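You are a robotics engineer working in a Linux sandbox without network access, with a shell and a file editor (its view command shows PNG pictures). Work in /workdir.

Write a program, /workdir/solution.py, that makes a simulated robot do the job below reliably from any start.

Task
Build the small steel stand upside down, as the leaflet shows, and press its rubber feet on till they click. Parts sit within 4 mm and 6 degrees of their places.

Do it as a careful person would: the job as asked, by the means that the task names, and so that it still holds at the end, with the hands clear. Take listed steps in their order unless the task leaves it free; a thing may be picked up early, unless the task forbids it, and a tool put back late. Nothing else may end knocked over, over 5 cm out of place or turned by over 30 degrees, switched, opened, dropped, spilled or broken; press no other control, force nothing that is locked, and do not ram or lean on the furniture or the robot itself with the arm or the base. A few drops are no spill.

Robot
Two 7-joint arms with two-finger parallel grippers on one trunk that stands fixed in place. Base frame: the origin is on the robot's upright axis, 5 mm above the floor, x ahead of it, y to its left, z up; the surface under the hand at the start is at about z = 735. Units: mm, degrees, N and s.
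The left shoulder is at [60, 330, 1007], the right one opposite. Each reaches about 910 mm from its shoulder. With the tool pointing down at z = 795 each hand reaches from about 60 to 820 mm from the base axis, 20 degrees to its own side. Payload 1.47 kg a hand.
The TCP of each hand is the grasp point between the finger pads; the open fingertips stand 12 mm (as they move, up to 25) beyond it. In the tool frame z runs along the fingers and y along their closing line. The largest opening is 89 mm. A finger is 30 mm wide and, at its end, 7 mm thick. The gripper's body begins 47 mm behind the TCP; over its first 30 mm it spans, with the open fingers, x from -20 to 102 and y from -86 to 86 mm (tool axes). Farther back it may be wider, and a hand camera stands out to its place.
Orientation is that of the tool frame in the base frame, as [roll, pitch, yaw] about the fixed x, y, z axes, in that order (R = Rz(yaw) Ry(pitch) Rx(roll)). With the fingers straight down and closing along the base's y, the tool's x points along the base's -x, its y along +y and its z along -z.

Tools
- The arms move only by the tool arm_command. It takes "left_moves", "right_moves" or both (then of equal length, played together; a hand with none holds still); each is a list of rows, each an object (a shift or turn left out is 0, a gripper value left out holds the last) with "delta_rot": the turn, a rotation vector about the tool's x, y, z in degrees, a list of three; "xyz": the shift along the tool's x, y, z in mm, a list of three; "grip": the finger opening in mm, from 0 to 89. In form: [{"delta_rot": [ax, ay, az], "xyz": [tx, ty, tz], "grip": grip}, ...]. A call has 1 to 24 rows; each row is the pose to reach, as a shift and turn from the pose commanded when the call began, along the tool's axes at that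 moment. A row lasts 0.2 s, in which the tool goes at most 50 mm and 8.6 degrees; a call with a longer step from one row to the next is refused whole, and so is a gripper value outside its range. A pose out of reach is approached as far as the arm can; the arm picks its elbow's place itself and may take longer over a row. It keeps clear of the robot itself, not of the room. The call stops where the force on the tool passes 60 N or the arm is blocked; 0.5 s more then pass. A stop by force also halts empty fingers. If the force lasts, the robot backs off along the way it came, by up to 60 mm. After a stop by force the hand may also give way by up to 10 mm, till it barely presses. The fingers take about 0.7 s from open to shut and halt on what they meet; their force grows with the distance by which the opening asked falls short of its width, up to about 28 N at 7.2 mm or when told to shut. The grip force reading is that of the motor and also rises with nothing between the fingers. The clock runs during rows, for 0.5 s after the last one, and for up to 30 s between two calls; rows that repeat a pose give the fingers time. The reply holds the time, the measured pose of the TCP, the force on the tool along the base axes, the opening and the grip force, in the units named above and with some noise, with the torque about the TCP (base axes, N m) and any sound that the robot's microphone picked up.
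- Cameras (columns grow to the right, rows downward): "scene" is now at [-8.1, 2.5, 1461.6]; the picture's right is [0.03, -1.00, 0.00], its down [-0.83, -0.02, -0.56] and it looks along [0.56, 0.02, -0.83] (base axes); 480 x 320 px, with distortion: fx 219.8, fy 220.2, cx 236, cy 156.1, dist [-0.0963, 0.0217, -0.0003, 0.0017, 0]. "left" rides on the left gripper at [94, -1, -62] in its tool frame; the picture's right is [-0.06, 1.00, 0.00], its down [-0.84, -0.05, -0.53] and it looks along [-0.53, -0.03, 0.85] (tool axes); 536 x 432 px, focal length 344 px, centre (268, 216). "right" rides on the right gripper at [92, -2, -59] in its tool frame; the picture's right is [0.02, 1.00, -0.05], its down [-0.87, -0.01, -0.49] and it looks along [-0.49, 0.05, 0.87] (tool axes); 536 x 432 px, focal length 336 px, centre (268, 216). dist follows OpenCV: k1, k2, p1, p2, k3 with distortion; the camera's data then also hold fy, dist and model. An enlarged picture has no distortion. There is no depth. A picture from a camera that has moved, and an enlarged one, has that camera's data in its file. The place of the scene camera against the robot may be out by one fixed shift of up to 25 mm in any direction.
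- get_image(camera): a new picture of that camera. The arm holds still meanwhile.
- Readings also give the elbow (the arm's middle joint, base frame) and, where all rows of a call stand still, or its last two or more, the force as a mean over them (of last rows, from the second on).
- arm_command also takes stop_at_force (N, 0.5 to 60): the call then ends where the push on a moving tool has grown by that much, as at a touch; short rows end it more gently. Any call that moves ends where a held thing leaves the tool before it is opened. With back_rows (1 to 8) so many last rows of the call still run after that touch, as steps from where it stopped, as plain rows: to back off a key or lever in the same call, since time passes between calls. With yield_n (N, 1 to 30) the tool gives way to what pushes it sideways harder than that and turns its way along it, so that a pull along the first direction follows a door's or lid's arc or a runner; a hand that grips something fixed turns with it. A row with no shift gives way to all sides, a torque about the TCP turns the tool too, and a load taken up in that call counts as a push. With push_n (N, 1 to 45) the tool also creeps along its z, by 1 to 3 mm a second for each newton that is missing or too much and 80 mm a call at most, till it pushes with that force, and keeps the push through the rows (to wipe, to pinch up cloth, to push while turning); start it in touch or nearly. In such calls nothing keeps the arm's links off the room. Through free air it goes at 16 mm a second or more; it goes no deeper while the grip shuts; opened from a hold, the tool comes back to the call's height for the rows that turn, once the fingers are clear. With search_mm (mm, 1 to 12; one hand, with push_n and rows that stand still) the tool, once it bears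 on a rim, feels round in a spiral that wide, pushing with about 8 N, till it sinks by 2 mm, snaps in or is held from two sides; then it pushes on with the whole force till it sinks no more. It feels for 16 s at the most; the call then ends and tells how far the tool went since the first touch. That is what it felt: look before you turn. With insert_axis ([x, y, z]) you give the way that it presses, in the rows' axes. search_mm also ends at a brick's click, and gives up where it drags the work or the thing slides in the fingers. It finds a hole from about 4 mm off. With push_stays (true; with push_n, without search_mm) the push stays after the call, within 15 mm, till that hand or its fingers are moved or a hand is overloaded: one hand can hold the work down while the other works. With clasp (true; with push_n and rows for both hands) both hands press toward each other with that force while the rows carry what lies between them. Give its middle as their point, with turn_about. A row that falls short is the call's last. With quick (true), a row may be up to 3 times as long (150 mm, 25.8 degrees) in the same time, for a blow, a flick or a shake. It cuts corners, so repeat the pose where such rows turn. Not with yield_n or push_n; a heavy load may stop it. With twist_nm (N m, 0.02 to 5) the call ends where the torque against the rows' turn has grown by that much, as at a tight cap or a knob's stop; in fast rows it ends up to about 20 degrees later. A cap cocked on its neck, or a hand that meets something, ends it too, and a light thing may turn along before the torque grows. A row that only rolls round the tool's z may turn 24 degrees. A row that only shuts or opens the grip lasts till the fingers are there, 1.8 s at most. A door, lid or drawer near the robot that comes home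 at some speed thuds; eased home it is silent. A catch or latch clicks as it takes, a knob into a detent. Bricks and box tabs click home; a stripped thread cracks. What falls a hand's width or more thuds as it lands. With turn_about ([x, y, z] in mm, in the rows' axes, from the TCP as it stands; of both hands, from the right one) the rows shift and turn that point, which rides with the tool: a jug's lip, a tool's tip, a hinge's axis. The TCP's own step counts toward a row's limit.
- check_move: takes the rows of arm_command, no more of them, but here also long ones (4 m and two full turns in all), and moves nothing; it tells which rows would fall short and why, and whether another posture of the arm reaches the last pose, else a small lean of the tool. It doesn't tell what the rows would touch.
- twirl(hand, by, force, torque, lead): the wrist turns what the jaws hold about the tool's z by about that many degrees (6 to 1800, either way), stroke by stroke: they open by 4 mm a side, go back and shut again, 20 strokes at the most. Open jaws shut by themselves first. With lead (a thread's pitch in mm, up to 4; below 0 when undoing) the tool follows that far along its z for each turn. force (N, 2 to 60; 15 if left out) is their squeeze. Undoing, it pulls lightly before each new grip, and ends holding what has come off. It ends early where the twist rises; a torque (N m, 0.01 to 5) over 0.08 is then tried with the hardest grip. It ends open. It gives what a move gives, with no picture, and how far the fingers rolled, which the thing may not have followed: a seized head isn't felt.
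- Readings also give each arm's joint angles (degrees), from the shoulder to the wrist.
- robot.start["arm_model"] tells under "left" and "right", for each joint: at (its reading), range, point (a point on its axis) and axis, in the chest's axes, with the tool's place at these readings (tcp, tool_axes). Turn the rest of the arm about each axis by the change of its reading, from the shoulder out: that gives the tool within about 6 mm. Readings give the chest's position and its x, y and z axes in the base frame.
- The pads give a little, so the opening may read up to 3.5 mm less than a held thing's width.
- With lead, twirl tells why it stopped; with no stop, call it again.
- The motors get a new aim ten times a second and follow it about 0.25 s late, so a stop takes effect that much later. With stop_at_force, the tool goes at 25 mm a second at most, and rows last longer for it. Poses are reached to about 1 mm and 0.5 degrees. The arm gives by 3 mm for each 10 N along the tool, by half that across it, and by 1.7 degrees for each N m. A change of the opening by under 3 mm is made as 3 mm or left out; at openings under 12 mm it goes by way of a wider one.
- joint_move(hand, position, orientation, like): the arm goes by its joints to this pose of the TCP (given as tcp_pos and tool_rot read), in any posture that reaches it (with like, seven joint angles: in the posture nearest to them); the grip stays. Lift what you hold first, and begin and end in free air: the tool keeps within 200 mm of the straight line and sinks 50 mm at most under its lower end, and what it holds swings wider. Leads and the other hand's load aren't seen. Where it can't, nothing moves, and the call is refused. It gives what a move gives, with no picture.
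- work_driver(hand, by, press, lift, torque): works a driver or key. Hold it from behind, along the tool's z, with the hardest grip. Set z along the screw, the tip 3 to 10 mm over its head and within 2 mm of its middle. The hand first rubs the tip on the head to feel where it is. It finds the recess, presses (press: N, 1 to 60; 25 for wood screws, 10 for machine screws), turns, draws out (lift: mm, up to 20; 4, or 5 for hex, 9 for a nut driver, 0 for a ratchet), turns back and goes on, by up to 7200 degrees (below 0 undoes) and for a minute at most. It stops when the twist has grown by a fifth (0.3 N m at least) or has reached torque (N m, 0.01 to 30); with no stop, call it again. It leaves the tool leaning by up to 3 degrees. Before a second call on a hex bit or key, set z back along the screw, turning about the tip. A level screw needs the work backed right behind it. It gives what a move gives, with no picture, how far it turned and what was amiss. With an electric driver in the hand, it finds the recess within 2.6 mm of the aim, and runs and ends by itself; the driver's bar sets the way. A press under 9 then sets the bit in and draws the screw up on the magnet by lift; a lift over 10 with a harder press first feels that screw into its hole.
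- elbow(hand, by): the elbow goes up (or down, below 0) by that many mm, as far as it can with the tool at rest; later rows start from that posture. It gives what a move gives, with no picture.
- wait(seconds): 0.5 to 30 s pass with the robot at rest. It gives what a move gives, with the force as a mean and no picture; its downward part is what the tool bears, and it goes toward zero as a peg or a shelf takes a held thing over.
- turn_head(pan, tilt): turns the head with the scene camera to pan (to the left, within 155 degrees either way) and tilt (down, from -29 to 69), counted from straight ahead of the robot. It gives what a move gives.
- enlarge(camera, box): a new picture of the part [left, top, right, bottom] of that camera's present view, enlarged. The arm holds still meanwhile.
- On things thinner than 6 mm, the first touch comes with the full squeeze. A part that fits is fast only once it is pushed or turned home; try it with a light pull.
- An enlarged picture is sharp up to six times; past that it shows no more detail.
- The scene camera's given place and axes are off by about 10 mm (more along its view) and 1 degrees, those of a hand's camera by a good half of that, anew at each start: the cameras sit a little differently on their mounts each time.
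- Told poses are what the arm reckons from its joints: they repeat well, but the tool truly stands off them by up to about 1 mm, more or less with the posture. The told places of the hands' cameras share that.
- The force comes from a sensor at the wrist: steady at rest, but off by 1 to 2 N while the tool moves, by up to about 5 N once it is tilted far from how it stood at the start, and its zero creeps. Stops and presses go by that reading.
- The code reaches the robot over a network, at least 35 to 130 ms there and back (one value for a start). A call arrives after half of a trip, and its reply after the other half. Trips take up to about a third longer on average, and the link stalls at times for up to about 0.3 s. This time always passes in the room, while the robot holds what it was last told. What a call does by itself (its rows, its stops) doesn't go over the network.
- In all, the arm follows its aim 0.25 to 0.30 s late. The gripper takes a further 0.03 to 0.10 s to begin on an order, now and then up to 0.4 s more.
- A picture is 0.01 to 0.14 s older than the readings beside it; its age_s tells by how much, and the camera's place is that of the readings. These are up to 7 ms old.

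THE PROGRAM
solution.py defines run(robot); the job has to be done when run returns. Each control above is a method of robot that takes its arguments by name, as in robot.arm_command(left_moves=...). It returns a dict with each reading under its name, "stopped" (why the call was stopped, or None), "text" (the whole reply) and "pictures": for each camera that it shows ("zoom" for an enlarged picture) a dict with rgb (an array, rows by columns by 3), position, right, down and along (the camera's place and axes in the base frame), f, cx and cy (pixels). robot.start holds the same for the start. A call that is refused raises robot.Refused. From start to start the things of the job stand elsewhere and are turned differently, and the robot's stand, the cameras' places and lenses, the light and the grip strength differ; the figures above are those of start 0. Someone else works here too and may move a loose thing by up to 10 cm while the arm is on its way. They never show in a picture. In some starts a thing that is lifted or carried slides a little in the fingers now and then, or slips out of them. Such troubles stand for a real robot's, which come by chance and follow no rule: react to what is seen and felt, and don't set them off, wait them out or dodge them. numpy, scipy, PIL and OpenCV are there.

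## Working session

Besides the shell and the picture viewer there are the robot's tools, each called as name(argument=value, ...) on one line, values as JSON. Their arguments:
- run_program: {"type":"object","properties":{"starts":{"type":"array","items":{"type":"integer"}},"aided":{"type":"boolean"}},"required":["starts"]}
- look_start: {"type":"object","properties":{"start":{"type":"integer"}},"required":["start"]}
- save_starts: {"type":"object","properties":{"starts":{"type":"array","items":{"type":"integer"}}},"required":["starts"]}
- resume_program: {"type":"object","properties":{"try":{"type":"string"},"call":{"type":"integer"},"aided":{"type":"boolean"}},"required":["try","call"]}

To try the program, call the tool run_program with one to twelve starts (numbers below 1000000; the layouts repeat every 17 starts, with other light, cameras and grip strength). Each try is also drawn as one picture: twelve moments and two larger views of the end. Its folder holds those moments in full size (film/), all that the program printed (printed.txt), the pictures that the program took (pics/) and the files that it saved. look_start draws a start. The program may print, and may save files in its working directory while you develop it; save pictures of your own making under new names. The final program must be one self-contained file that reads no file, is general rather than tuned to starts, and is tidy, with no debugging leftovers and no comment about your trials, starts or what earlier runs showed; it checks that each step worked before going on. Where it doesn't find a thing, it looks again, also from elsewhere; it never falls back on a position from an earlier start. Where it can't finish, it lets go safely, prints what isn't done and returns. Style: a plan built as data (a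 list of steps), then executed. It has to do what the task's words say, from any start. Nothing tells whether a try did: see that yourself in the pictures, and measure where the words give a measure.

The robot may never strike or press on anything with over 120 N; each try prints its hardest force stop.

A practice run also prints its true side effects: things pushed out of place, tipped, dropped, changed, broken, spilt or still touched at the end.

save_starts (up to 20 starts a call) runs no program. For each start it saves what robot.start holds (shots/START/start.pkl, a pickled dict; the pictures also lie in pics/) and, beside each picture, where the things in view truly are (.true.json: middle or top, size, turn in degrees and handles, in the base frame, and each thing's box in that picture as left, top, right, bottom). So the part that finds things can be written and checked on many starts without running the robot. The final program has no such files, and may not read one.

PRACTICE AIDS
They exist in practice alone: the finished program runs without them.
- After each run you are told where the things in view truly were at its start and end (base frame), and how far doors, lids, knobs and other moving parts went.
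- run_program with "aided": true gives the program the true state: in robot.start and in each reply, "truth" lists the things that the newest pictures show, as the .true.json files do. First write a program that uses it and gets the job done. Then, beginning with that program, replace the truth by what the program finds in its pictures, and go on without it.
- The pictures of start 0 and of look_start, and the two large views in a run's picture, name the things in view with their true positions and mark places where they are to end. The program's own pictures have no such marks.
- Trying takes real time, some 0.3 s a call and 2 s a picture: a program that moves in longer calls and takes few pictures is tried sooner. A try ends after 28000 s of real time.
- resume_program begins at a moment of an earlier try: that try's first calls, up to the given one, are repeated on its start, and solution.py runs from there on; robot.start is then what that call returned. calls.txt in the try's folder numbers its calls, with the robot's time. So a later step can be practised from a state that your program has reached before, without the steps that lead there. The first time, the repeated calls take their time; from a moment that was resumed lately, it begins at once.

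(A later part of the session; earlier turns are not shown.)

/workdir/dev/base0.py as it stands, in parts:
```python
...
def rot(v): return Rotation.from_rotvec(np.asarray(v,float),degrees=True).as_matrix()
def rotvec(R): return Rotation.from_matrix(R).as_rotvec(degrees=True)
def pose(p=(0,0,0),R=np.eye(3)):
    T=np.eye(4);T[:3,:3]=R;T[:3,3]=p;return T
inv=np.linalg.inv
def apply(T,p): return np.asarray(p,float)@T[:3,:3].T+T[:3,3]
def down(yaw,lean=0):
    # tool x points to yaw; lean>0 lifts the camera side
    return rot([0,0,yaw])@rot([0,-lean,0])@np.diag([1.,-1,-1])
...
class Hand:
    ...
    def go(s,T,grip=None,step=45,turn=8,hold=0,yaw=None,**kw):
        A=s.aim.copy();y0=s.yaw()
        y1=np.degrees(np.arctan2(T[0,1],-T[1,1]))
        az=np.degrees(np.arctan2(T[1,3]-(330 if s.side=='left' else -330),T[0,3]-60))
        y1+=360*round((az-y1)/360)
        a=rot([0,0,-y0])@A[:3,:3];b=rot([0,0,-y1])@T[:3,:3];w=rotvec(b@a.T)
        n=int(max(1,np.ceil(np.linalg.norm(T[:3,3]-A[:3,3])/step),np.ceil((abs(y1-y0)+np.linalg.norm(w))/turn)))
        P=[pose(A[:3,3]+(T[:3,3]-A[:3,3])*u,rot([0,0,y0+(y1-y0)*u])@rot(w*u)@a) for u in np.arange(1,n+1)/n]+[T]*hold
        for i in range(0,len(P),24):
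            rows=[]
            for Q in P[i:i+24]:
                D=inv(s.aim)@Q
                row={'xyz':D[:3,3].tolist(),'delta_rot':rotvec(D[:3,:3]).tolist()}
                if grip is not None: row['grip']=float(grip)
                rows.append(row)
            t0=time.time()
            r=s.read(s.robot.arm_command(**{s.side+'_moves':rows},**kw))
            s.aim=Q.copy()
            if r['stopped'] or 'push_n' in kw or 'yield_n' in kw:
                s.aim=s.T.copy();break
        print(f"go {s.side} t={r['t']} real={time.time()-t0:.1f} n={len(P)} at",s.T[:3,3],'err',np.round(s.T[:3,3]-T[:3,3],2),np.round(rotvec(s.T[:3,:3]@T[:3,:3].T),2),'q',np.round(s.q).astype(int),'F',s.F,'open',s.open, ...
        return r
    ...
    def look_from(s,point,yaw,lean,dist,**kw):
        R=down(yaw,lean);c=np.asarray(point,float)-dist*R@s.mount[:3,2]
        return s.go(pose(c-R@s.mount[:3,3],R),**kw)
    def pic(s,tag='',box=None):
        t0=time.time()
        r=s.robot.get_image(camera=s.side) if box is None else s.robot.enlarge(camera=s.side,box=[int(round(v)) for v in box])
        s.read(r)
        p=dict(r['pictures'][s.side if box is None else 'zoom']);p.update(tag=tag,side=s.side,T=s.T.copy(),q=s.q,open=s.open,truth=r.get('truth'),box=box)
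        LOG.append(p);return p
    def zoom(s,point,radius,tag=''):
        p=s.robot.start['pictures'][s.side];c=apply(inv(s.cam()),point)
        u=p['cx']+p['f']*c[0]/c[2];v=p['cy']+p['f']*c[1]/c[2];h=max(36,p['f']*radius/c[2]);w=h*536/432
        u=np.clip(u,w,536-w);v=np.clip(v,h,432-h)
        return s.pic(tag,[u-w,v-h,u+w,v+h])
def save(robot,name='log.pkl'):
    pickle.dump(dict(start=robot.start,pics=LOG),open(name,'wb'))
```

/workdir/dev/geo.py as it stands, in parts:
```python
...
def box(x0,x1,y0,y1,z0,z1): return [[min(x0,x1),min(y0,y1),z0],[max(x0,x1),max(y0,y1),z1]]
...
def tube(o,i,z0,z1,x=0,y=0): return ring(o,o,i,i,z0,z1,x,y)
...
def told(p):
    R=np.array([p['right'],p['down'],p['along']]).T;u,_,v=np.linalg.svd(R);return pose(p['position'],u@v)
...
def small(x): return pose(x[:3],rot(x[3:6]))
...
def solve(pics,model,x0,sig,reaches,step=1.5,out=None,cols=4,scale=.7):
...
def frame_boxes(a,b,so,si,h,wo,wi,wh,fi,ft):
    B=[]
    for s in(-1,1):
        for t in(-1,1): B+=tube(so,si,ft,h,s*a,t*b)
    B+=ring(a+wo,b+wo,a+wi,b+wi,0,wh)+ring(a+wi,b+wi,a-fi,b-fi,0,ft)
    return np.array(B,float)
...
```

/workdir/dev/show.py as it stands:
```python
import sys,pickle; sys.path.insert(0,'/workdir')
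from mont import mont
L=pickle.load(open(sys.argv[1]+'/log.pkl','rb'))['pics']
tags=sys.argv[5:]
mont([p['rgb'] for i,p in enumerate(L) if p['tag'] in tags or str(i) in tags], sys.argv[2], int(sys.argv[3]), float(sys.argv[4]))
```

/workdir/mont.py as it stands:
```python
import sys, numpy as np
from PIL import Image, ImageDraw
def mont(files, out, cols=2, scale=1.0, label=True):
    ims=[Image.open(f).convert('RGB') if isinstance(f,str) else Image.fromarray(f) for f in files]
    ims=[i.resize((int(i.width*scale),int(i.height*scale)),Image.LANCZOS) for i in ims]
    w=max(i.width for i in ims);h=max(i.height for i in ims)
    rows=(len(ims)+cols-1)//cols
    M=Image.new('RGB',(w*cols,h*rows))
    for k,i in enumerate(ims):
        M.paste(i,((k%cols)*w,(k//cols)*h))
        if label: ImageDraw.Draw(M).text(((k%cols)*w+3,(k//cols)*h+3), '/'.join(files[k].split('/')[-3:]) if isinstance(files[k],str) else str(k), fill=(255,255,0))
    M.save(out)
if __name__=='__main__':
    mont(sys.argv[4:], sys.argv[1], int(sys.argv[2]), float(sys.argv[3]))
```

View /workdir/pics/m3.png

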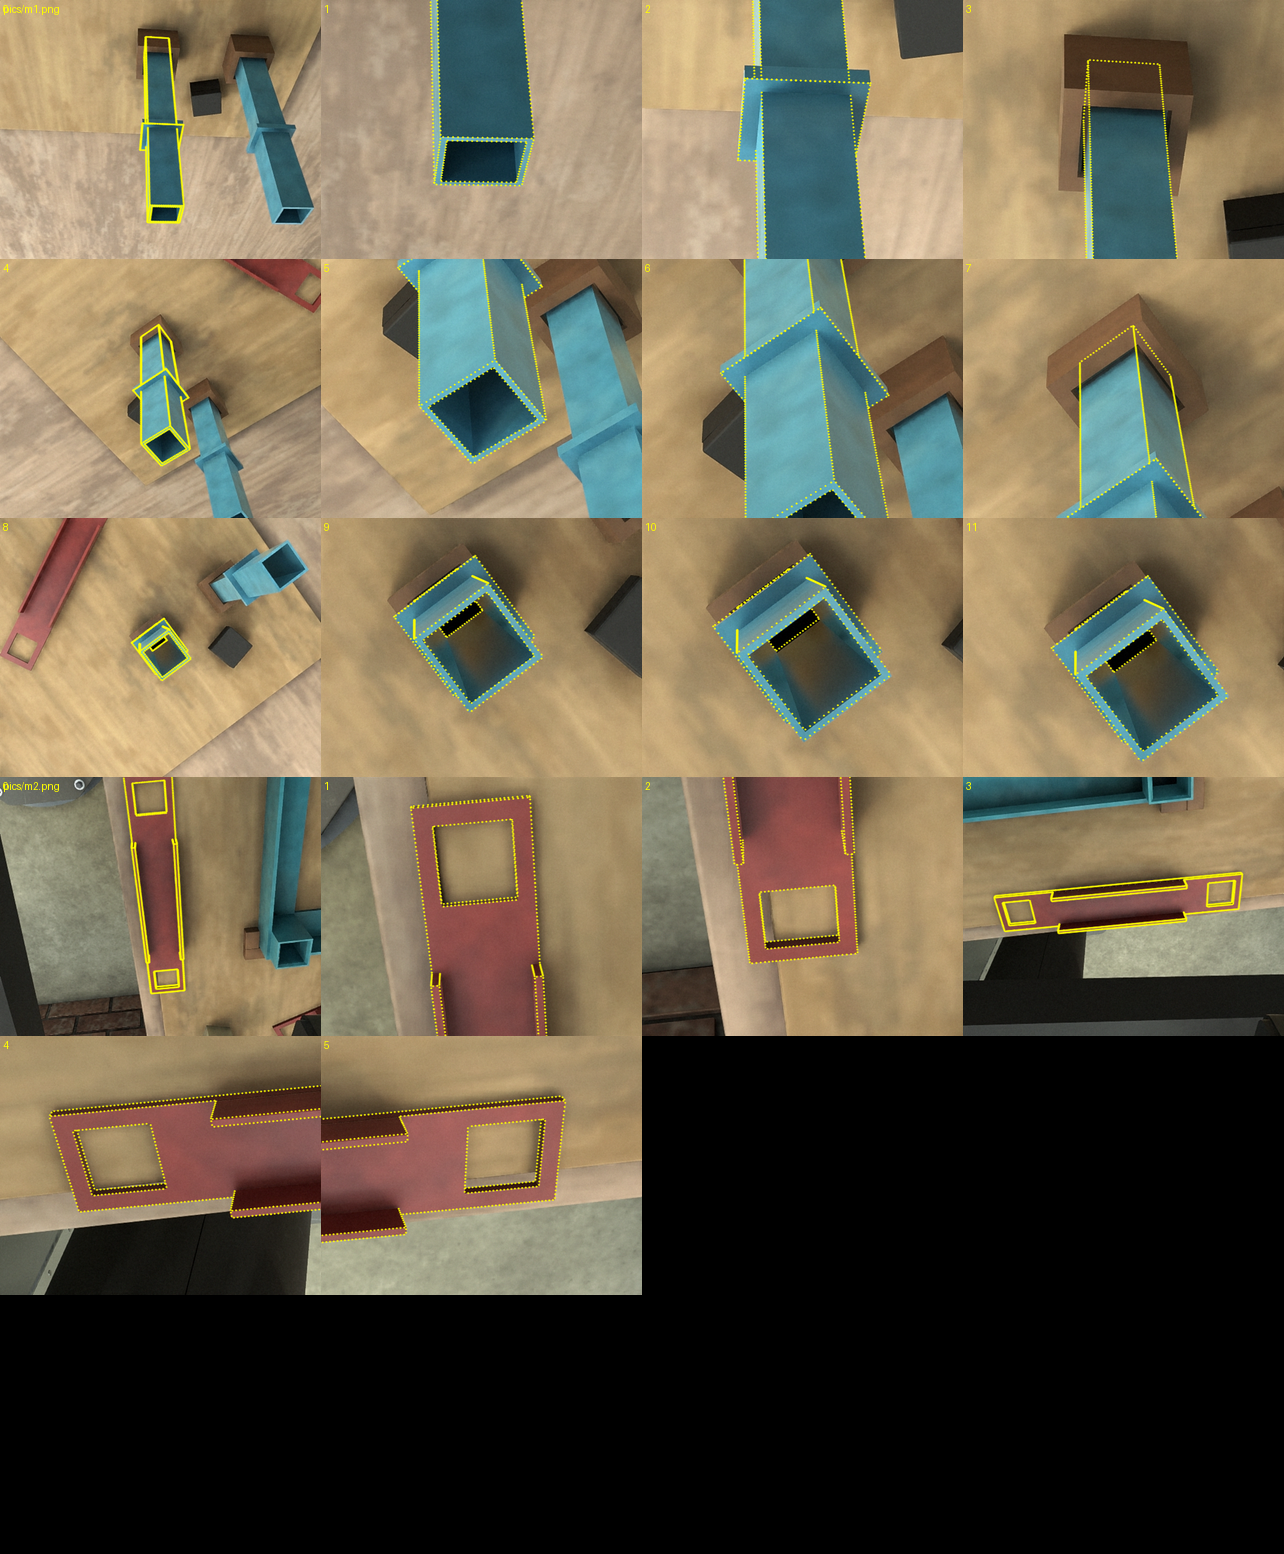

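```bash
cd /workdir/dev && python3 -c "
import numpy as np; print('CAL=np.array(',np.load('cal0b.npy').round(6).tolist(),')')" > cal0.txt && sed -n '/^def box/,/^if __name__/p' geo.py | grep -v '^if __name__' > geo_core.txt && cat > e2a.py <<'EOF'
import itertools
np.set_printoptions(precision=2,suppress=True,linewidth=170)
S=0.9485
def rail(a,w=16,e=16,hx=10.87,hy=10.87,t=3,fi=13.6,fh=13.8):
    fl=a-30;B=[box(-a+hx,a-hx,-hy,hy,0,t)]
    for s in(-1,1): B+=[box(-a-e,a+e,s*hy,s*w,0,t),box(s*(a+hx),s*(a+e),-hy,hy,0,t),box(-fl,fl,s*fi,s*w,t,fh)]
    return B
SH={k:np.array(v,float)*S for k,v in dict(leg=tube(10,8.6,0,170)+tube(14,10,105,108),sleeve=tube(13.05,11.45,0,41),foot=[box(-14,14,-14,14,0,19.7)],short=rail(82),long=rail(112),frame=frame_boxes(112,82,13.05,11.75,39.8,15.55,12.95,24.8,13.5,2.9)).items()}
FR=pose([463,-49,746.3],rot([0,0,-83]))@small([-.18,.3,.6,0,0,-.3])
def fit(kind,T,pics,sig=[2,2,1,1,1,2],reaches=[3,2,1.5,1,.7,.5,.3,.2]):
    x=solve(pics,lambda x:(SH[kind],T@small(x),[told(p)@CAL for p in pics]),np.zeros(6),sig,reaches,step=1.5)
    print('fit',kind,x);return T@small(x)
def yaw_of(T): return np.degrees(np.arctan2(T[1,0],T[0,0]))
def up(d): return pose([0,0,d])
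def txt(H): print('   >>',' | '.join(l for l in H.r['text'].split('\n') if not l.startswith(('left','chest','head','right_joint','right_elbow','right_tool'))))
EOF
cat > e2.py <<'EOF'
def run(robot):
    R=Hand(robot,'right')
    legs=[]
    for src,sock in [([544,-341,746.5],(112,-82)),([620,-332,746.5],(112,82))]:
        T=pose(src,rot([0,0,97]))
        G=pose([0,0,170*S-10],down(0))
        R.go(up(130)@T@G,grip=50);R.go(up(70)@T@G,hold=2)
        T=fit('leg',T,[R.zoom(apply(T,[0,0,110]),60,'a')])
        R.go(T@G,step=25,hold=1);R.go(R.aim,grip=0);txt(R)
        R.go(up(70)@R.aim,step=15,hold=2);txt(R)
        D=FR@pose(np.array([*sock,2.9])*S,rot([0,0,180]))
        R.go(up(200)@T@G);R.go(up(200)@D@G);R.go(up(48)@D@G,hold=2)
        P=R.T@inv(G);R.pic('a')
        P=fit('leg',P,[R.zoom(apply(P,[0,0,70]),65,'a')],[2,1,2,.5,2,.5])
        G=inv(P)@R.T;print('G',G[:3,3])
        F=fit('frame',FR,[R.zoom(apply(D,[0,0,30]),40,'a')],[1,1,.5,.1,.1,.1],[1.5,1,.7,.5,.3])
        D=F@pose(np.array([*sock,2.9])*S,rot([0,0,180]))
        R.go(up(41)@D@G,hold=1)
        R.go(up(-3)@D@G,step=4,stop_at_force=8);txt(R)
        print('depth err',(inv(D)@R.T@inv(G))[:3,3])
        R.go(R.aim,grip=50);txt(R)
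        R.go(up(80)@R.aim,hold=2)
        P=fit('leg',D,[R.zoom(apply(D,[0,0,110]),60,'a')],[.3,.3,1,2,2,2])
        legs.append(P)
    mid=apply(FR,[112*S,0,160]);pics=[[],[]]
    for yaw,lean in[(7,20),(97,0)]:
        R.look_from(mid,yaw,lean,220,hold=2,grip=89)
        for i in(0,1): pics[i].append(R.zoom(apply(legs[i],[0,0,140]),40,'b'))
    legs=[fit('leg',legs[i],pics[i],[.3,.3,1,2,2,2]) for i in(0,1)]
    for P in legs: print('leg',P.round(5).tolist(),apply(inv(FR)@P,[[0,0,0],[0,0,170*S]])/S)
    for g in(89,26):
        R.go(R.aim,grip=g)
        R.zoom(apply(R.T,[0,g/2,10]),25,'f');R.zoom(apply(R.T,[0,-g/2,10]),25,'f')
    save(robot)
EOF
cat base0.py cal0.txt geo_core.txt e2a.py e2.py > ../solution.py
```

```text
(no output)
```

run_program(starts=[0])

```text
start 0: the program ran to its end; ended at 53 s after 46 calls; force stops 0; side effects: none; picture: runs/005_start0/film.png
truly, at the start (base frame, mm): stand leg middle [476.0, 253.0, 827.0], turned 97.0 degrees; square sleeve middle [620.0, 58.0, 766.0], turned 97.0 degrees; stand leg middle [544.0, -341.0, 827.0], turned 97.0 degrees; square sleeve middle [636.0, -199.0, 766.0], turned -162.0 degrees; stand leg middle [620.0, -332.0, 827.0], turned 97.0 degrees; square sleeve middle [361.0, -294.0, 766.0], turned 81.0 degrees; stand leg middle [551.0, 261.0, 827.0], turned 97.0 degrees; square sleeve middle [267.0, 248.0, 766.0], turned -166.0 degrees; long rail middle [429.0, 120.0, 753.0], turned 14.0 degrees; long rail middle [441.0, 178.0, 753.0], turned -165.0 degrees; short rail middle [504.0, -247.0, 753.0], turned 32.0 degrees; short rail middle [301.0, -140.0, 753.0], turned -84.0 degrees; rubber foot middle [431.0, 309.0, 756.0], turned 108.0 degrees; rubber foot middle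 [335.0, -396.0, 756.0], turned 90.0 degrees; rubber foot middle [367.0, 278.0, 756.0], turned -152.0 degrees; stand frame middle [463.0, -49.0, 765.0], turned -83.0 degrees
truly, at the end (base frame, mm): stand leg middle [476.0, 253.0, 827.0], turned 97.0 degrees; square sleeve middle [620.0, 58.0, 766.0], turned 97.0 degrees; stand leg middle [398.0, -164.0, 830.0], turned 97.0 degrees; square sleeve middle [636.0, -199.0, 766.0], turned -162.0 degrees; stand leg middle [553.0, -146.0, 830.0], turned 97.0 degrees; square sleeve middle [361.0, -294.0, 766.0], turned 81.0 degrees; stand leg middle [551.0, 261.0, 827.0], turned 97.0 degrees; square sleeve middle [267.0, 248.0, 766.0], turned -166.0 degrees; long rail middle [429.0, 120.0, 753.0], turned 14.0 degrees; long rail middle [441.0, 178.0, 753.0], turned -165.0 degrees; short rail middle [504.0, -247.0, 753.0], turned 32.0 degrees; short rail middle [301.0, -140.0, 753.0], turned -84.0 degrees; rubber foot middle [431.0, 309.0, 756.0], turned 108.0 degrees; rubber foot middle [335.0, -396.0, 756.0], turned 90.0 degrees; rubber foot middle [599.0, -381.0, 756.0], turned -70.0 degrees; rubber foot middle [367.0, 278.0, 756.0], turned -152.0 degrees
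  0.03 -0.04]
go right t=38.0 real=1.0 n=2 at [ 553.5 -146.7  942.7] err [ 0.71 -0.72  0.01] [0.03 0.02 0.2 ] q [ 16  12   4 106   0  62 -76] F [-0.2  0.2 -1.4] open 18.7 
go right t=40.8 real=3.2 n=11 at [ 553.4 -146.5  900.8] err [ 0.61 -0.52  2.11] [0.03 0.02 0.1 ] q [ 16  15   4 110  -1  56 -76] F [-0.8 -0.2  2.5] open 18.7 
   >> t: 40.8 | right_tcp_pos: [553.4, -146.5, 900.8] | right_wrist_force: [-0.8, -0.2, 2.5] | right_moment: [-0.01, -0.02, 0.0] | right_opening: 18.7 | right_grasp_force: 28.2 | right joints allow a turn about the tool's z of: [260.0, -100.0]
depth err [-0.51 -0.5  -0.89]
go right t=41.7 real=1.7 n=1 at [ 553.4 -146.4  898.5] err [ 0.61 -0.42 -0.19] [0.03 0.02 0.1 ] q [ 16  15   4 110  -1  55 -76] F [-0.1  0.2  0.5] open 50.4 
   >> t: 41.7 | right_tcp_pos: [553.4, -146.4, 898.5] | right_wrist_force: [-0.1, 0.2, 0.5] | right_mean force: [-0.3, 0.12, 0.89] | right_moment: [-0.02, -0.02, 0.0] | right_opening: 50.4 | right_grasp_force: 0.0 | right joints allow a turn about the tool's z of: [260.0, -100.0]
go right t=43.1 real=2.5 n=4 at [ 553.2 -146.4  979. ] err [ 0.41 -0.42  0.31] [0.03 0.02 0.1 ] q [ 16  10   5 102   0  68 -76] F [ 0.  -0.1 -0.3] open 50.4 
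n 308 median abs mm 0.03967368352128406
fit leg [-0.18 -0.18 -0.13 -0.04  0.06  0.37]
go right t=47.0 real=2.0 n=16 at [ 446.9 -148.4 1035.3] err [ 0.53 -0.99 -0.49] [ 0.02 -0.2  -0.2 ] q [ 13 -25  13 136  -1  50  20] F [ 0.  -0.2  0.2] open 88.7 
go right t=51.0 real=2.1 n=16 at [ 463.9 -139.5 1037.5] err [ 0.69 -1.35 -0.18] [ 0.09  0.11 -0.2 ] q [ 26  -6  -1 112   0  74 -72] F [ 0.3 -0.2  0.1] open 88.7 
n 690 median abs mm 0.02902387311897835
fit leg [-0.09 -0.05 -0.28 -0.06 -0.03  0.1 ]
n 610 median abs mm 0.03476007764143408
fit leg [ 0.24  0.16  0.13  0.03 -0.02 -0.16]
leg [[-0.11578, -0.99327, -0.00122, 398.65926], [0.99327, -0.11578, -0.00175, -163.30009], [0.0016, -0.00142, 1.0, 749.41348], [0.0, 0.0, 0.0, 1.0]] [[111.96 -81.75   2.65]
 [112.23 -81.99 172.65]]
leg [[-0.1196, -0.99282, -0.00054, 552.83813], [0.99282, -0.1196, 0.00014, -145.35135], [-0.0002, -0.00052, 1.0, 749.68164], [0.0, 0.0, 0.0, 1.0]] [[112.13  81.9    2.93]
 [112.1   81.81 172.93]]
go right t=52.0 real=0.5 n=1 at [ 463.9 -139.5 1037.5] err [ 0.69 -1.35 -0.18] [ 0.09  0.11 -0.2 ] q [ 26  -6  -1 112   0  74 -72] F [ 0.2 -0.2  0.1] open 88.7 
go right t=53.3 real=0.6 n=1 at [ 463.9 -139.5 1037.5] err [ 0.69 -1.35 -0.18] [ 0.09  0.11 -0.2 ] q [ 26  -6  -1 112   0  74 -72] F [ 0.1 -0.2  0.2] open 25.9
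```

```bash
cd /workdir; D=$(ls -d runs/* | tail -1); cut -c1-260 $D/printed.txt | sed 's/real=[0-9.]* //; s/q \[[^]]*\] //' | head -70; python3 dev/show.py $D pics/m1.png 4 0.7 0 1 2 3 10 11 12 13 f
```

```text
go right t=3.5 n=11 at [ 543.9 -340.1 1027.9] err [-0.1   0.9   0.16] [-0.   0.  -0.1] F [-0.3 -0.1 -0.1] open 50.0 
go right t=5.7 n=4 at [ 544.4 -340.9  967.6] err [ 0.4   0.1  -0.14] [ 0.  -0.  -0.2] F [-0.1 -0.3  0. ] open 50.0 
n 324 median abs mm 0.03894513769554109
fit leg [ 0.45 -1.08  0.13 -0.09  0.06 -0.33]
go right t=7.2 n=4 at [ 544.9 -340.7  897.8] err [ 0.14 -0.4  -0.08] [0.03 0.2  0.23] F [-0.3 -0.1  0.2] open 50.0 
go right t=8.3 n=1 at [ 544.9 -340.7  897.8] err [ 0.14 -0.4  -0.08] [0.03 0.2  0.23] F [-0.2 -0.3  0.3] open 18.7 
   >> t: 8.3 | right_tcp_pos: [544.9, -340.7, 897.8] | right_wrist_force: [-0.2, -0.3, 0.3] | right_mean force: [-0.19, -0.17, 0.32] | right_moment: [0.02, -0.04, 0.0] | right_opening: 18.7 | right_grasp_force: 27.6 | right joints allow a turn about the tool's
go right t=10.3 n=7 at [ 545.4 -340.6  968.3] err [ 0.64 -0.3   0.42] [0.03 0.2  0.23] F [-0.1  0.3 -1.2] open 18.7 
   >> t: 10.3 | right_tcp_pos: [545.4, -340.6, 968.3] | right_wrist_force: [-0.1, 0.3, -1.2] | right_mean force: [-0.3, 0.25, -1.18] | right_moment: [-0.05, -0.01, 0.0] | right_opening: 18.7 | right_grasp_force: 27.8 | right joints allow a turn about the tool'
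go right t=11.6 n=3 at [ 544.8 -340.7 1098.5] err [ 0.04 -0.4   0.62] [0.03 0.2  0.23] F [-0.3  0.  -1. ] open 18.7 
go right t=13.4 n=6 at [ 398.5 -163.6 1100.1] err [ 0.08 -0.23 -0.8 ] [-0.1  -0.01  0.1 ] F [-0.3 -0.4 -1.5] open 18.7 
go right t=15.1 n=6 at [ 398.9 -163.2  949.1] err [0.48 0.17 0.2 ] [-0.  0.  0.] F [-0.1 -0.2 -1.3] open 18.7 
n 235 median abs mm 0.04493319889076828
fit leg [-0.19 -0.04 -1.02 -0.03  0.21 -0.09]
G [ -0.37  -0.04 152.26]
n 276 median abs mm 0.019747915982597224
fit frame [ 0.04 -0.2   0.25 -0.    0.03 -0.02]
go right t=16.5 n=2 at [ 397.9 -164.2  943. ] err [-0.39 -0.33 -0.1 ] [-0.24 -0.06 -0.07] F [-0.1  0.  -1.1] open 18.7 
go right t=19.3 n=11 at [ 398.9 -163.5  900.6] err [0.61 0.37 1.5 ] [-0.24 -0.06 -0.07] F [-0.9 -0.3  2.9] open 18.7 
   >> t: 19.3 | right_tcp_pos: [398.9, -163.5, 900.6] | right_wrist_force: [-0.9, -0.3, 2.9] | right_moment: [0.01, 0.04, 0.0] | right_opening: 18.7 | right_grasp_force: 27.8 | right joints allow a turn about the tool's z of: [290.0, -110.0]
depth err [-0.37 -0.73 -1.5 ]
go right t=21.1 n=1 at [ 398.8 -163.5  900.6] err [0.51 0.37 1.5 ] [-0.24 -0.06 -0.07] F [-0.1  0.1  0.3] open 50.4 
   >> t: 21.1 | right_tcp_pos: [398.8, -163.5, 900.6] | right_wrist_force: [-0.1, 0.1, 0.3] | right_mean force: [-0.17, 0.09, 0.31] | right_moment: [-0.02, -0.02, 0.01] | right_opening: 50.4 | right_grasp_force: 0.1 | right joints allow a turn about the tool's
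go right t=22.5 n=4 at [ 398.1 -163.6  978.8] err [-0.19  0.27 -0.3 ] [-0.06  0.06  0.03] F [ 0.   0.1 -0.2] open 50.4 
n 304 median abs mm 0.0437075008466449
fit leg [ 0.14 -0.43 -0.14 -0.02 -0.03 -0.14]
go right t=24.6 n=7 at [ 620.6 -332.  1027.8] err [0.6  0.   0.06] [ 0.17  0.22 -0.2 ] F [-0.1 -0.2  0.2] open 50.4 
go right t=25.9 n=4 at [ 620.1 -332.1  967.3] err [ 0.1  -0.1  -0.45] [ 0.09  0.11 -0.2 ] F [ 0.   0.1 -0.1] open 50.4 
n 320 median abs mm 0.035964512200028775
fit leg [ 0.2  -0.21  0.06 -0.06  0.09 -0.46]
go right t=27.4 n=4 at [ 619.7 -331.9  897.6] err [-0.31 -0.33 -0.21] [0.17 0.18 0.26] F [-0.3  0.   0.4] open 50.4 
go right t=28.6 n=1 at [ 619.7 -331.9  897.7] err [-0.31 -0.33 -0.11] [0.17 0.18 0.26] F [-0.5  0.   0.5] open 18.7 
   >> t: 28.6 | right_tcp_pos: [619.7, -331.9, 897.7] | right_wrist_force: [-0.5, 0.0, 0.5] | right_mean force: [-0.41, -0.06, 0.45] | right_moment: [0.0, -0.07, 0.0] | right_opening: 18.7 | right_grasp_force: 28.2 | right joints allow a turn about the tool's 
go right t=30.6 n=7 at [ 620.7 -332.   967.7] err [ 0.69 -0.43 -0.11] [0.17 0.18 0.26] F [-0.2 -0.5 -1.5] open 18.7 
   >> t: 30.6 | right_tcp_pos: [620.7, -332.0, 967.7] | right_wrist_force: [-0.2, -0.5, -1.5] | right_mean force: [-0.29, -0.37, -1.39] | right_moment: [0.07, -0.05, 0.0] | right_opening: 18.7 | right_grasp_force: 28.0 | right joints allow a turn about the too
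go right t=32.5 n=3 at [ 620.2 -332.  1097.4] err [ 0.19 -0.43 -0.41] [0.26 0.19 0.26] F [-0.2 -0.3 -1.5] open 18.7 
go right t=34.8 n=5 at [ 553.1 -145.5 1100.8] err [ 0.18 -0.28 -0.1 ] [-0.08 -0.21 -0.1 ] F [-0.2  0.1 -1.4] open 18.7 
go right t=36.6 n=6 at [ 553.3 -146.2  948.7] err [ 0.38 -0.98 -0.2 ] [-0.08 -0.21 -0.2 ] F [-0.5 -0.4 -1.8] open 18.7 
n 212 median abs mm 0.050319544764710226
fit leg [-0.43 -0.6  -0.77 -0.21  0.35 -0.24]
G [ -0.49   0.05 152.02]
n 225 median abs mm 0.019555423388559007
fit frame [ 0.14 -0.04  0.04  0.02  0.03 -0.04]
go right t=38.0 n=2 at [ 553.5 -146.7  942.7] err [ 0.71 -0.72  0.01] [0.03 0.02 0.2 ] F [-0.2  0.2 -1.4] open 18.7 
go right t=40.8 n=11 at [ 553.4 -146.5  900.8] err [ 0.61 -0.52  2.11] [0.03 0.02 0.1 ] F [-0.8 -0.2  2.5] open 18.7 
   >> t: 40.8 | right_tcp_pos: [553.4, -146.5, 900.8] | right_wrist_force: [-0.8, -0.2, 2.5] | right_moment: [-0.01, -0.02, 0.0] | right_opening: 18.7 | right_grasp_force: 28.2 | right joints allow a turn about the tool's z of: [260.0, -100.0]
depth err [-0.51 -0.5  -0.89]
go right t=41.7 n=1 at [ 553.4 -146.4  898.5] err [ 0.61 -0.42 -0.19] [0.03 0.02 0.1 ] F [-0.1  0.2  0.5] open 50.4 
   >> t: 41.7 | right_tcp_pos: [553.4, -146.4, 898.5] | right_wrist_force: [-0.1, 0.2, 0.5] | right_mean force: [-0.3, 0.12, 0.89] | right_moment: [-0.02, -0.02, 0.0] | right_opening: 50.4 | right_grasp_force: 0.0 | right joints allow a turn about the tool's z
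go right t=43.1 n=4 at [ 553.2 -146.4  979. ] err [ 0.41 -0.42  0.31] [0.03 0.02 0.1 ] F [ 0.  -0.1 -0.3] open 50.4 
n 308 median abs mm 0.03967368352128406
fit leg [-0.18 -0.18 -0.13 -0.04  0.06  0.37]
go right t=47.0 n=16 at [ 446.9 -148.4 1035.3] err [ 0.53 -0.99 -0.49] [ 0.02 -0.2  -0.2 ] F [ 0.  -0.2  0.2] open 88.7 
go right t=51.0 n=16 at [ 463.9 -139.5 1037.5] err [ 0.69 -1.35 -0.18] [ 0.09  0.11 -0.2 ] F [ 0.3 -0.2  0.1] open 88.7 
n 690 median abs mm 0.02902387311897835
fit leg [-0.09 -0.05 -0.28 -0.06 -0.03  0.1 ]
n 610 median abs mm 0.03476007764143408
fit leg [ 0.24  0.16  0.13  0.03 -0.02 -0.16]
leg [[-0.11578, -0.99327, -0.00122, 398.65926], [0.99327, -0.11578, -0.00175, -163.30009], [0.0016, -0.00142, 1.0, 749.41348], [0.0, 0.0, 0.0, 1.0]] [[111.96 -81.75   2.65]
 [112.23 -81.99 172.65]]
leg [[-0.1196, -0.99282, -0.00054, 552.83813], [0.99282, -0.1196, 0.00014, -145.35135], [-0.0002, -0.00052, 1.0, 749.68164], [0.0, 0.0, 0.0, 1.0]] [[112.13  81.9    2.93]
 [112.1   81.81 172.93]]
go right t=52.0 n=1 at [ 463.9 -139.5 1037.5] err [ 0.69 -1.35 -0.18] [ 0.09  0.11 -0.2 ] F [ 0.2 -0.2  0.1] open 88.7 
go right t=53.3 n=1 at [ 463.9 -139.5 1037.5] err [ 0.69 -1.35 -0.18] [ 0.09  0.11 -0.2 ] F [ 0.1 -0.2  0.2] open 25.9 
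```

View /workdir/pics/m1.png

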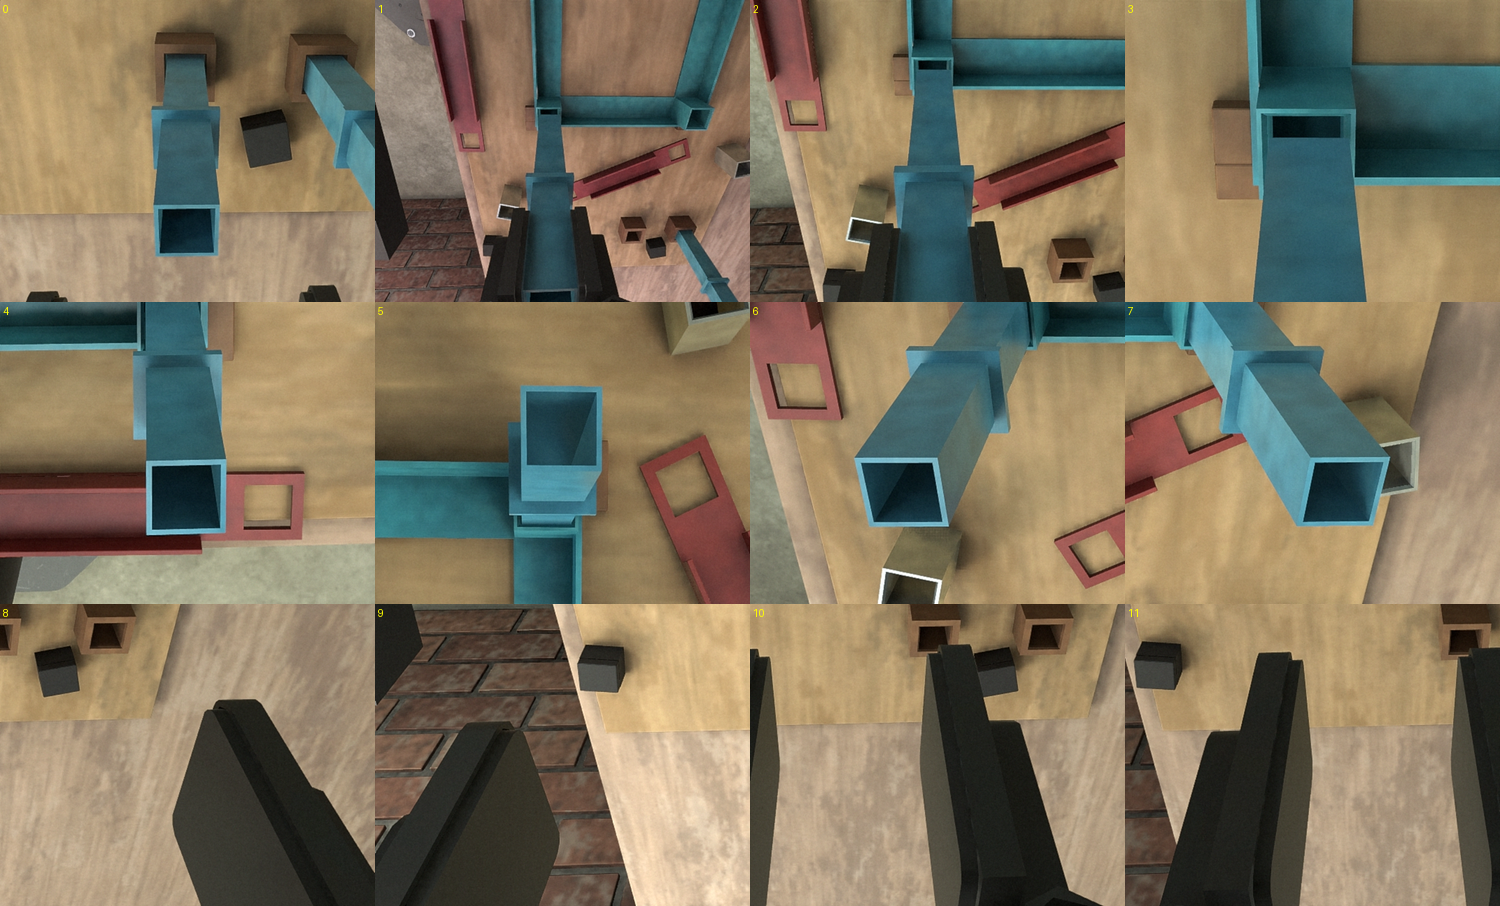

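```bash
cd /workdir/dev && cat > e3.py <<'EOF'
def run(robot):
    r=robot.wait(seconds=0.5);r['pictures']=robot.get_image(camera='right')['pictures'];robot.start.update(r)
    R=Hand(robot,'right')
    for kind,src,yaw,G,D,top in [('short',[504,-247,746.5],32,pose([10,0,27],down(0)),pose([112*S,0,110.9*S],rot([0,0,90])),0),
          ('sleeve',[361,-294,746.5],81,pose([0,0,41*S+3],down(0)),pose([112*S,-82*S,113.9*S],rot([0,0,180])),0),
          ('foot',[335,-396,746.5],90,pose([0,0,30],down(0)),pose([112*S,-82*S,158*S],rot([0,0,180])),0)]:
        T=pose(src,rot([0,0,yaw]))
        R.go(pose([0,0,1040-R.aim[2,3]])@R.aim)
        R.go(up(250)@T@G,grip=50);R.go(up(70)@T@G,hold=2)
        T=fit(kind,T,[R.zoom(apply(T,[0,0,10]),40,'a') if kind!='short' else R.pic('a')])
        R.go(T@G,step=25,hold=1);R.go(R.aim,grip=0);txt(R)
        R.go(up(200)@R.aim,step=25,hold=2);txt(R)
        over=(FR[2,3]+172.9*S)-(FR@D)[2,3]
        R.go(up(over+30)@FR@D@G);R.go(up(over+10)@FR@D@G,hold=2)
        P=R.T@inv(G);p=R.pic('a')
        P=fit(kind,P,[R.zoom(apply(P,[0,0,0]),40,'a')] if kind!='short' else [p],[2,1,2,.5,2,.5])
        G=inv(P)@R.T;print('G',G[:3,3],rotvec(G[:3,:3]@down(0).T))
        D=FR@D
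        R.go(up(over+3)@D@G,hold=1)
        R.go(up(-4)@D@G,step=4,stop_at_force=6);txt(R)
        print('depth err',(inv(D)@R.T@inv(G))[:3,3])
        R.pic('a')
        if kind=='foot':
            for f in (15,25,35,45):
                R.go(R.aim,push_n=f,hold=7);txt(R);print('depth err',(inv(D)@R.T@inv(G))[:3,3])
            R.pic('a')
        R.go(R.aim,grip=50);txt(R)
        R.go(up(80)@R.aim,hold=2)
        P=fit(kind,D,[R.zoom(apply(D,[0,0,10]),40,'a') if kind!='short' else R.pic('a')],[.3,.3,2,2,2,2])
    save(robot)
EOF
sed -i "s/'right_tool'))/'right_tool','right joints','t:','right_tcp','right_wrist','right_open'))/" e2a.py; sed -i "s/ real={time.time()-t0:.1f} n={len(P)} at/ at/; s/'q',np.round(s.q).astype(int),//" base0.py
cat base0.py cal0.txt geo_core.txt e2a.py e3.py > ../solution.py; tail -3 ../runs/005_start0/calls.txt | cut -c1-200
```

```text
44 53.3 s arm_command
45 53.4 s enlarge
46 53.4 s enlarge
```

resume_program(try="005_start0", call=46)

```text
start 0: the program ran to its end; ended at 126 s after 57 calls; force stops 0; side effects: none; picture: runs/006_start0/film.png
truly, at the start (base frame, mm): stand leg middle [476.0, 253.0, 827.0], turned 97.0 degrees; square sleeve middle [620.0, 58.0, 766.0], turned 97.0 degrees; stand leg middle [544.0, -341.0, 827.0], turned 97.0 degrees; square sleeve middle [636.0, -199.0, 766.0], turned -162.0 degrees; stand leg middle [620.0, -332.0, 827.0], turned 97.0 degrees; square sleeve middle [361.0, -294.0, 766.0], turned 81.0 degrees; stand leg middle [551.0, 261.0, 827.0], turned 97.0 degrees; square sleeve middle [267.0, 248.0, 766.0], turned -166.0 degrees; long rail middle [429.0, 120.0, 753.0], turned 14.0 degrees; long rail middle [441.0, 178.0, 753.0], turned -165.0 degrees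; short rail middle [504.0, -247.0, 753.0], turned 32.0 degrees; short rail middle [301.0, -140.0, 753.0], turned -84.0 degrees; rubber foot middle [431.0, 309.0, 756.0], turned 108.0 degrees; rubber foot middle [335.0, -396.0, 756.0], turned 90.0 degrees; rubber foot middle [367.0, 278.0, 756.0], turned -152.0 degrees; stand frame middle [463.0, -49.0, 765.0], turned -83.0 degrees
truly, at the end (base frame, mm): stand leg middle [476.0, 253.0, 827.0], turned 97.0 degrees; square sleeve middle [620.0, 58.0, 766.0], turned 97.0 degrees; stand leg middle [398.0, -164.0, 830.0], turned 97.0 degrees; square sleeve middle [636.0, -199.0, 766.0], turned -162.0 degrees; stand leg middle [553.0, -146.0, 830.0], turned 96.0 degrees; square sleeve middle [398.0, -164.0, 874.0], turned 97.0 degrees; stand leg middle [551.0, 261.0, 827.0], turned 97.0 degrees; square sleeve middle [267.0, 248.0, 766.0], turned -166.0 degrees; long rail middle [429.0, 120.0, 753.0], turned 14.0 degrees; long rail middle [442.0, 178.0, 753.0], turned -165.0 degrees; short rail middle [474.0, -154.0, 858.0], turned 7.0 degrees; short rail middle [301.0, -140.0, 753.0], turned -84.0 degrees; rubber foot middle [431.0, 309.0, 756.0], turned 108.0 degrees; rubber foot middle [398.0, -164.0, 907.0], turned 97.0 degrees; rubber foot middle [599.0, -381.0, 756.0], turned -70.0 degrees; rubber foot middle [367.0, 278.0, 756.0], turned -152.0 degrees
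, 0.01] | right_grasp_force: 28.0
go right t=109.0 at [ 397.6 -164.9  971.5] err [-0.82 -1.53  0.6 ] [-0.13  0.29 -0.4 ] F [ 0.  -0.2  0. ] open 25.6 
go right t=110.9 at [ 397.9 -164.5  951.3] err [-0.52 -1.13  0.4 ] [-0.13  0.29 -0.4 ] F [-0.2  0.  -0.1] open 26.5 
n 95 median abs mm 0.028933472976347914
fit foot [ 0.58 -0.08 -0.86 -0.27  0.57 -0.12]
G [-0.88 -0.07 30.86] [ 0.27 -0.57  0.12]
go right t=112.0 at [ 398.  -165.5  944.2] err [-0.6  -1.26 -0.55] [-0.16 -0.09 -0.02] F [-0.4 -0.1 -0.2] open 26.5 
go right t=113.8 at [ 398.  -164.7  929. ] err [-0.6  -0.46  5.38] [-0.16 -0.09 -0.02] F [ 0.5 -0.1  0.4] open 26.5 stopped in row 6 (right hand): the force on the tool changed by as much as was asked; the commanded pose now lies on the row's line, as far along as the tool got
   >> right_moment: [0.04, 0.01, 0.01] | right_grasp_force: 27.1 | stopped in row 6 (right hand): the force on the tool changed by as much as was asked; the commanded pose now lies on the row's line, as far along as the tool got
depth err [-0.48  0.61  1.38]
go right t=116.0 at [ 400.5 -163.4  928.7] err [ 2.5  1.3 -0.3] [ 0.15 -0.39 -0.  ] F [-2.5 -1.6 15.8] open 26.5 
   >> right_mean force: [-2.48, -1.38, 13.93] | right_moment: [-0.06, 0.14, 0.0] | right_grasp_force: 27.8
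depth err [ 0.57 -2.24  1.08]
go right t=118.2 at [ 401.8 -163.   928.3] err [ 1.3  0.4 -0.4] [ 0.21 -0.08 -0.1 ] F [-3.2 -2.2 25.4] open 26.5 
   >> right_mean force: [-3.4, -2.04, 23.64] | right_moment: [-0.03, 0.19, -0.01] | right_grasp_force: 27.7
depth err [ 0.92 -3.63  0.68]
go right t=120.4 at [ 402.4 -162.3  928. ] err [ 0.6  0.7 -0.3] [ 0.23 -0.27 -0.  ] F [-5.9 -2.6 34.3] open 26.5 
   >> right_mean force: [-6.27, -3.35, 33.74] | right_moment: [0.02, 0.2, -0.04] | right_grasp_force: 28.0
depth err [ 1.66 -4.47  0.39]
go right t=122.5 at [ 402.1 -161.3  907.4] err [ -0.3   1.  -20.6] [-0.05  0.4   0.01] F [-6.2 -1.1 32.7] open 26.5 
   >> right_mean force: [-7.23, -2.4, 35.25] | right_moment: [0.07, 0.32, -0.03] | right_grasp_force: 28.0 | heard: snap
depth err [  2.69  -4.07 -20.21]
go right t=124.5 at [ 401.4 -161.6  907.6] err [-0.7 -0.3  0.2] [-0.12  0.19  0.  ] F [-0.3 -0.3  0. ] open 50.4 
   >> right_mean force: [-0.41, -0.44, 0.14] | right_moment: [0.04, -0.05, 0.0] | right_grasp_force: 0.0
go right t=125.9 at [ 398.  -163.8  968.9] err [ -4.1  -2.5 -18.5] [-0.59  0.74  0.01] F [-0.4 -0.3  0.1] open 50.4 
n 109 median abs mm 0.015662945640291706
fit foot [-0.55  0.09  0.24 -0.06  0.03  0.2 ]
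```

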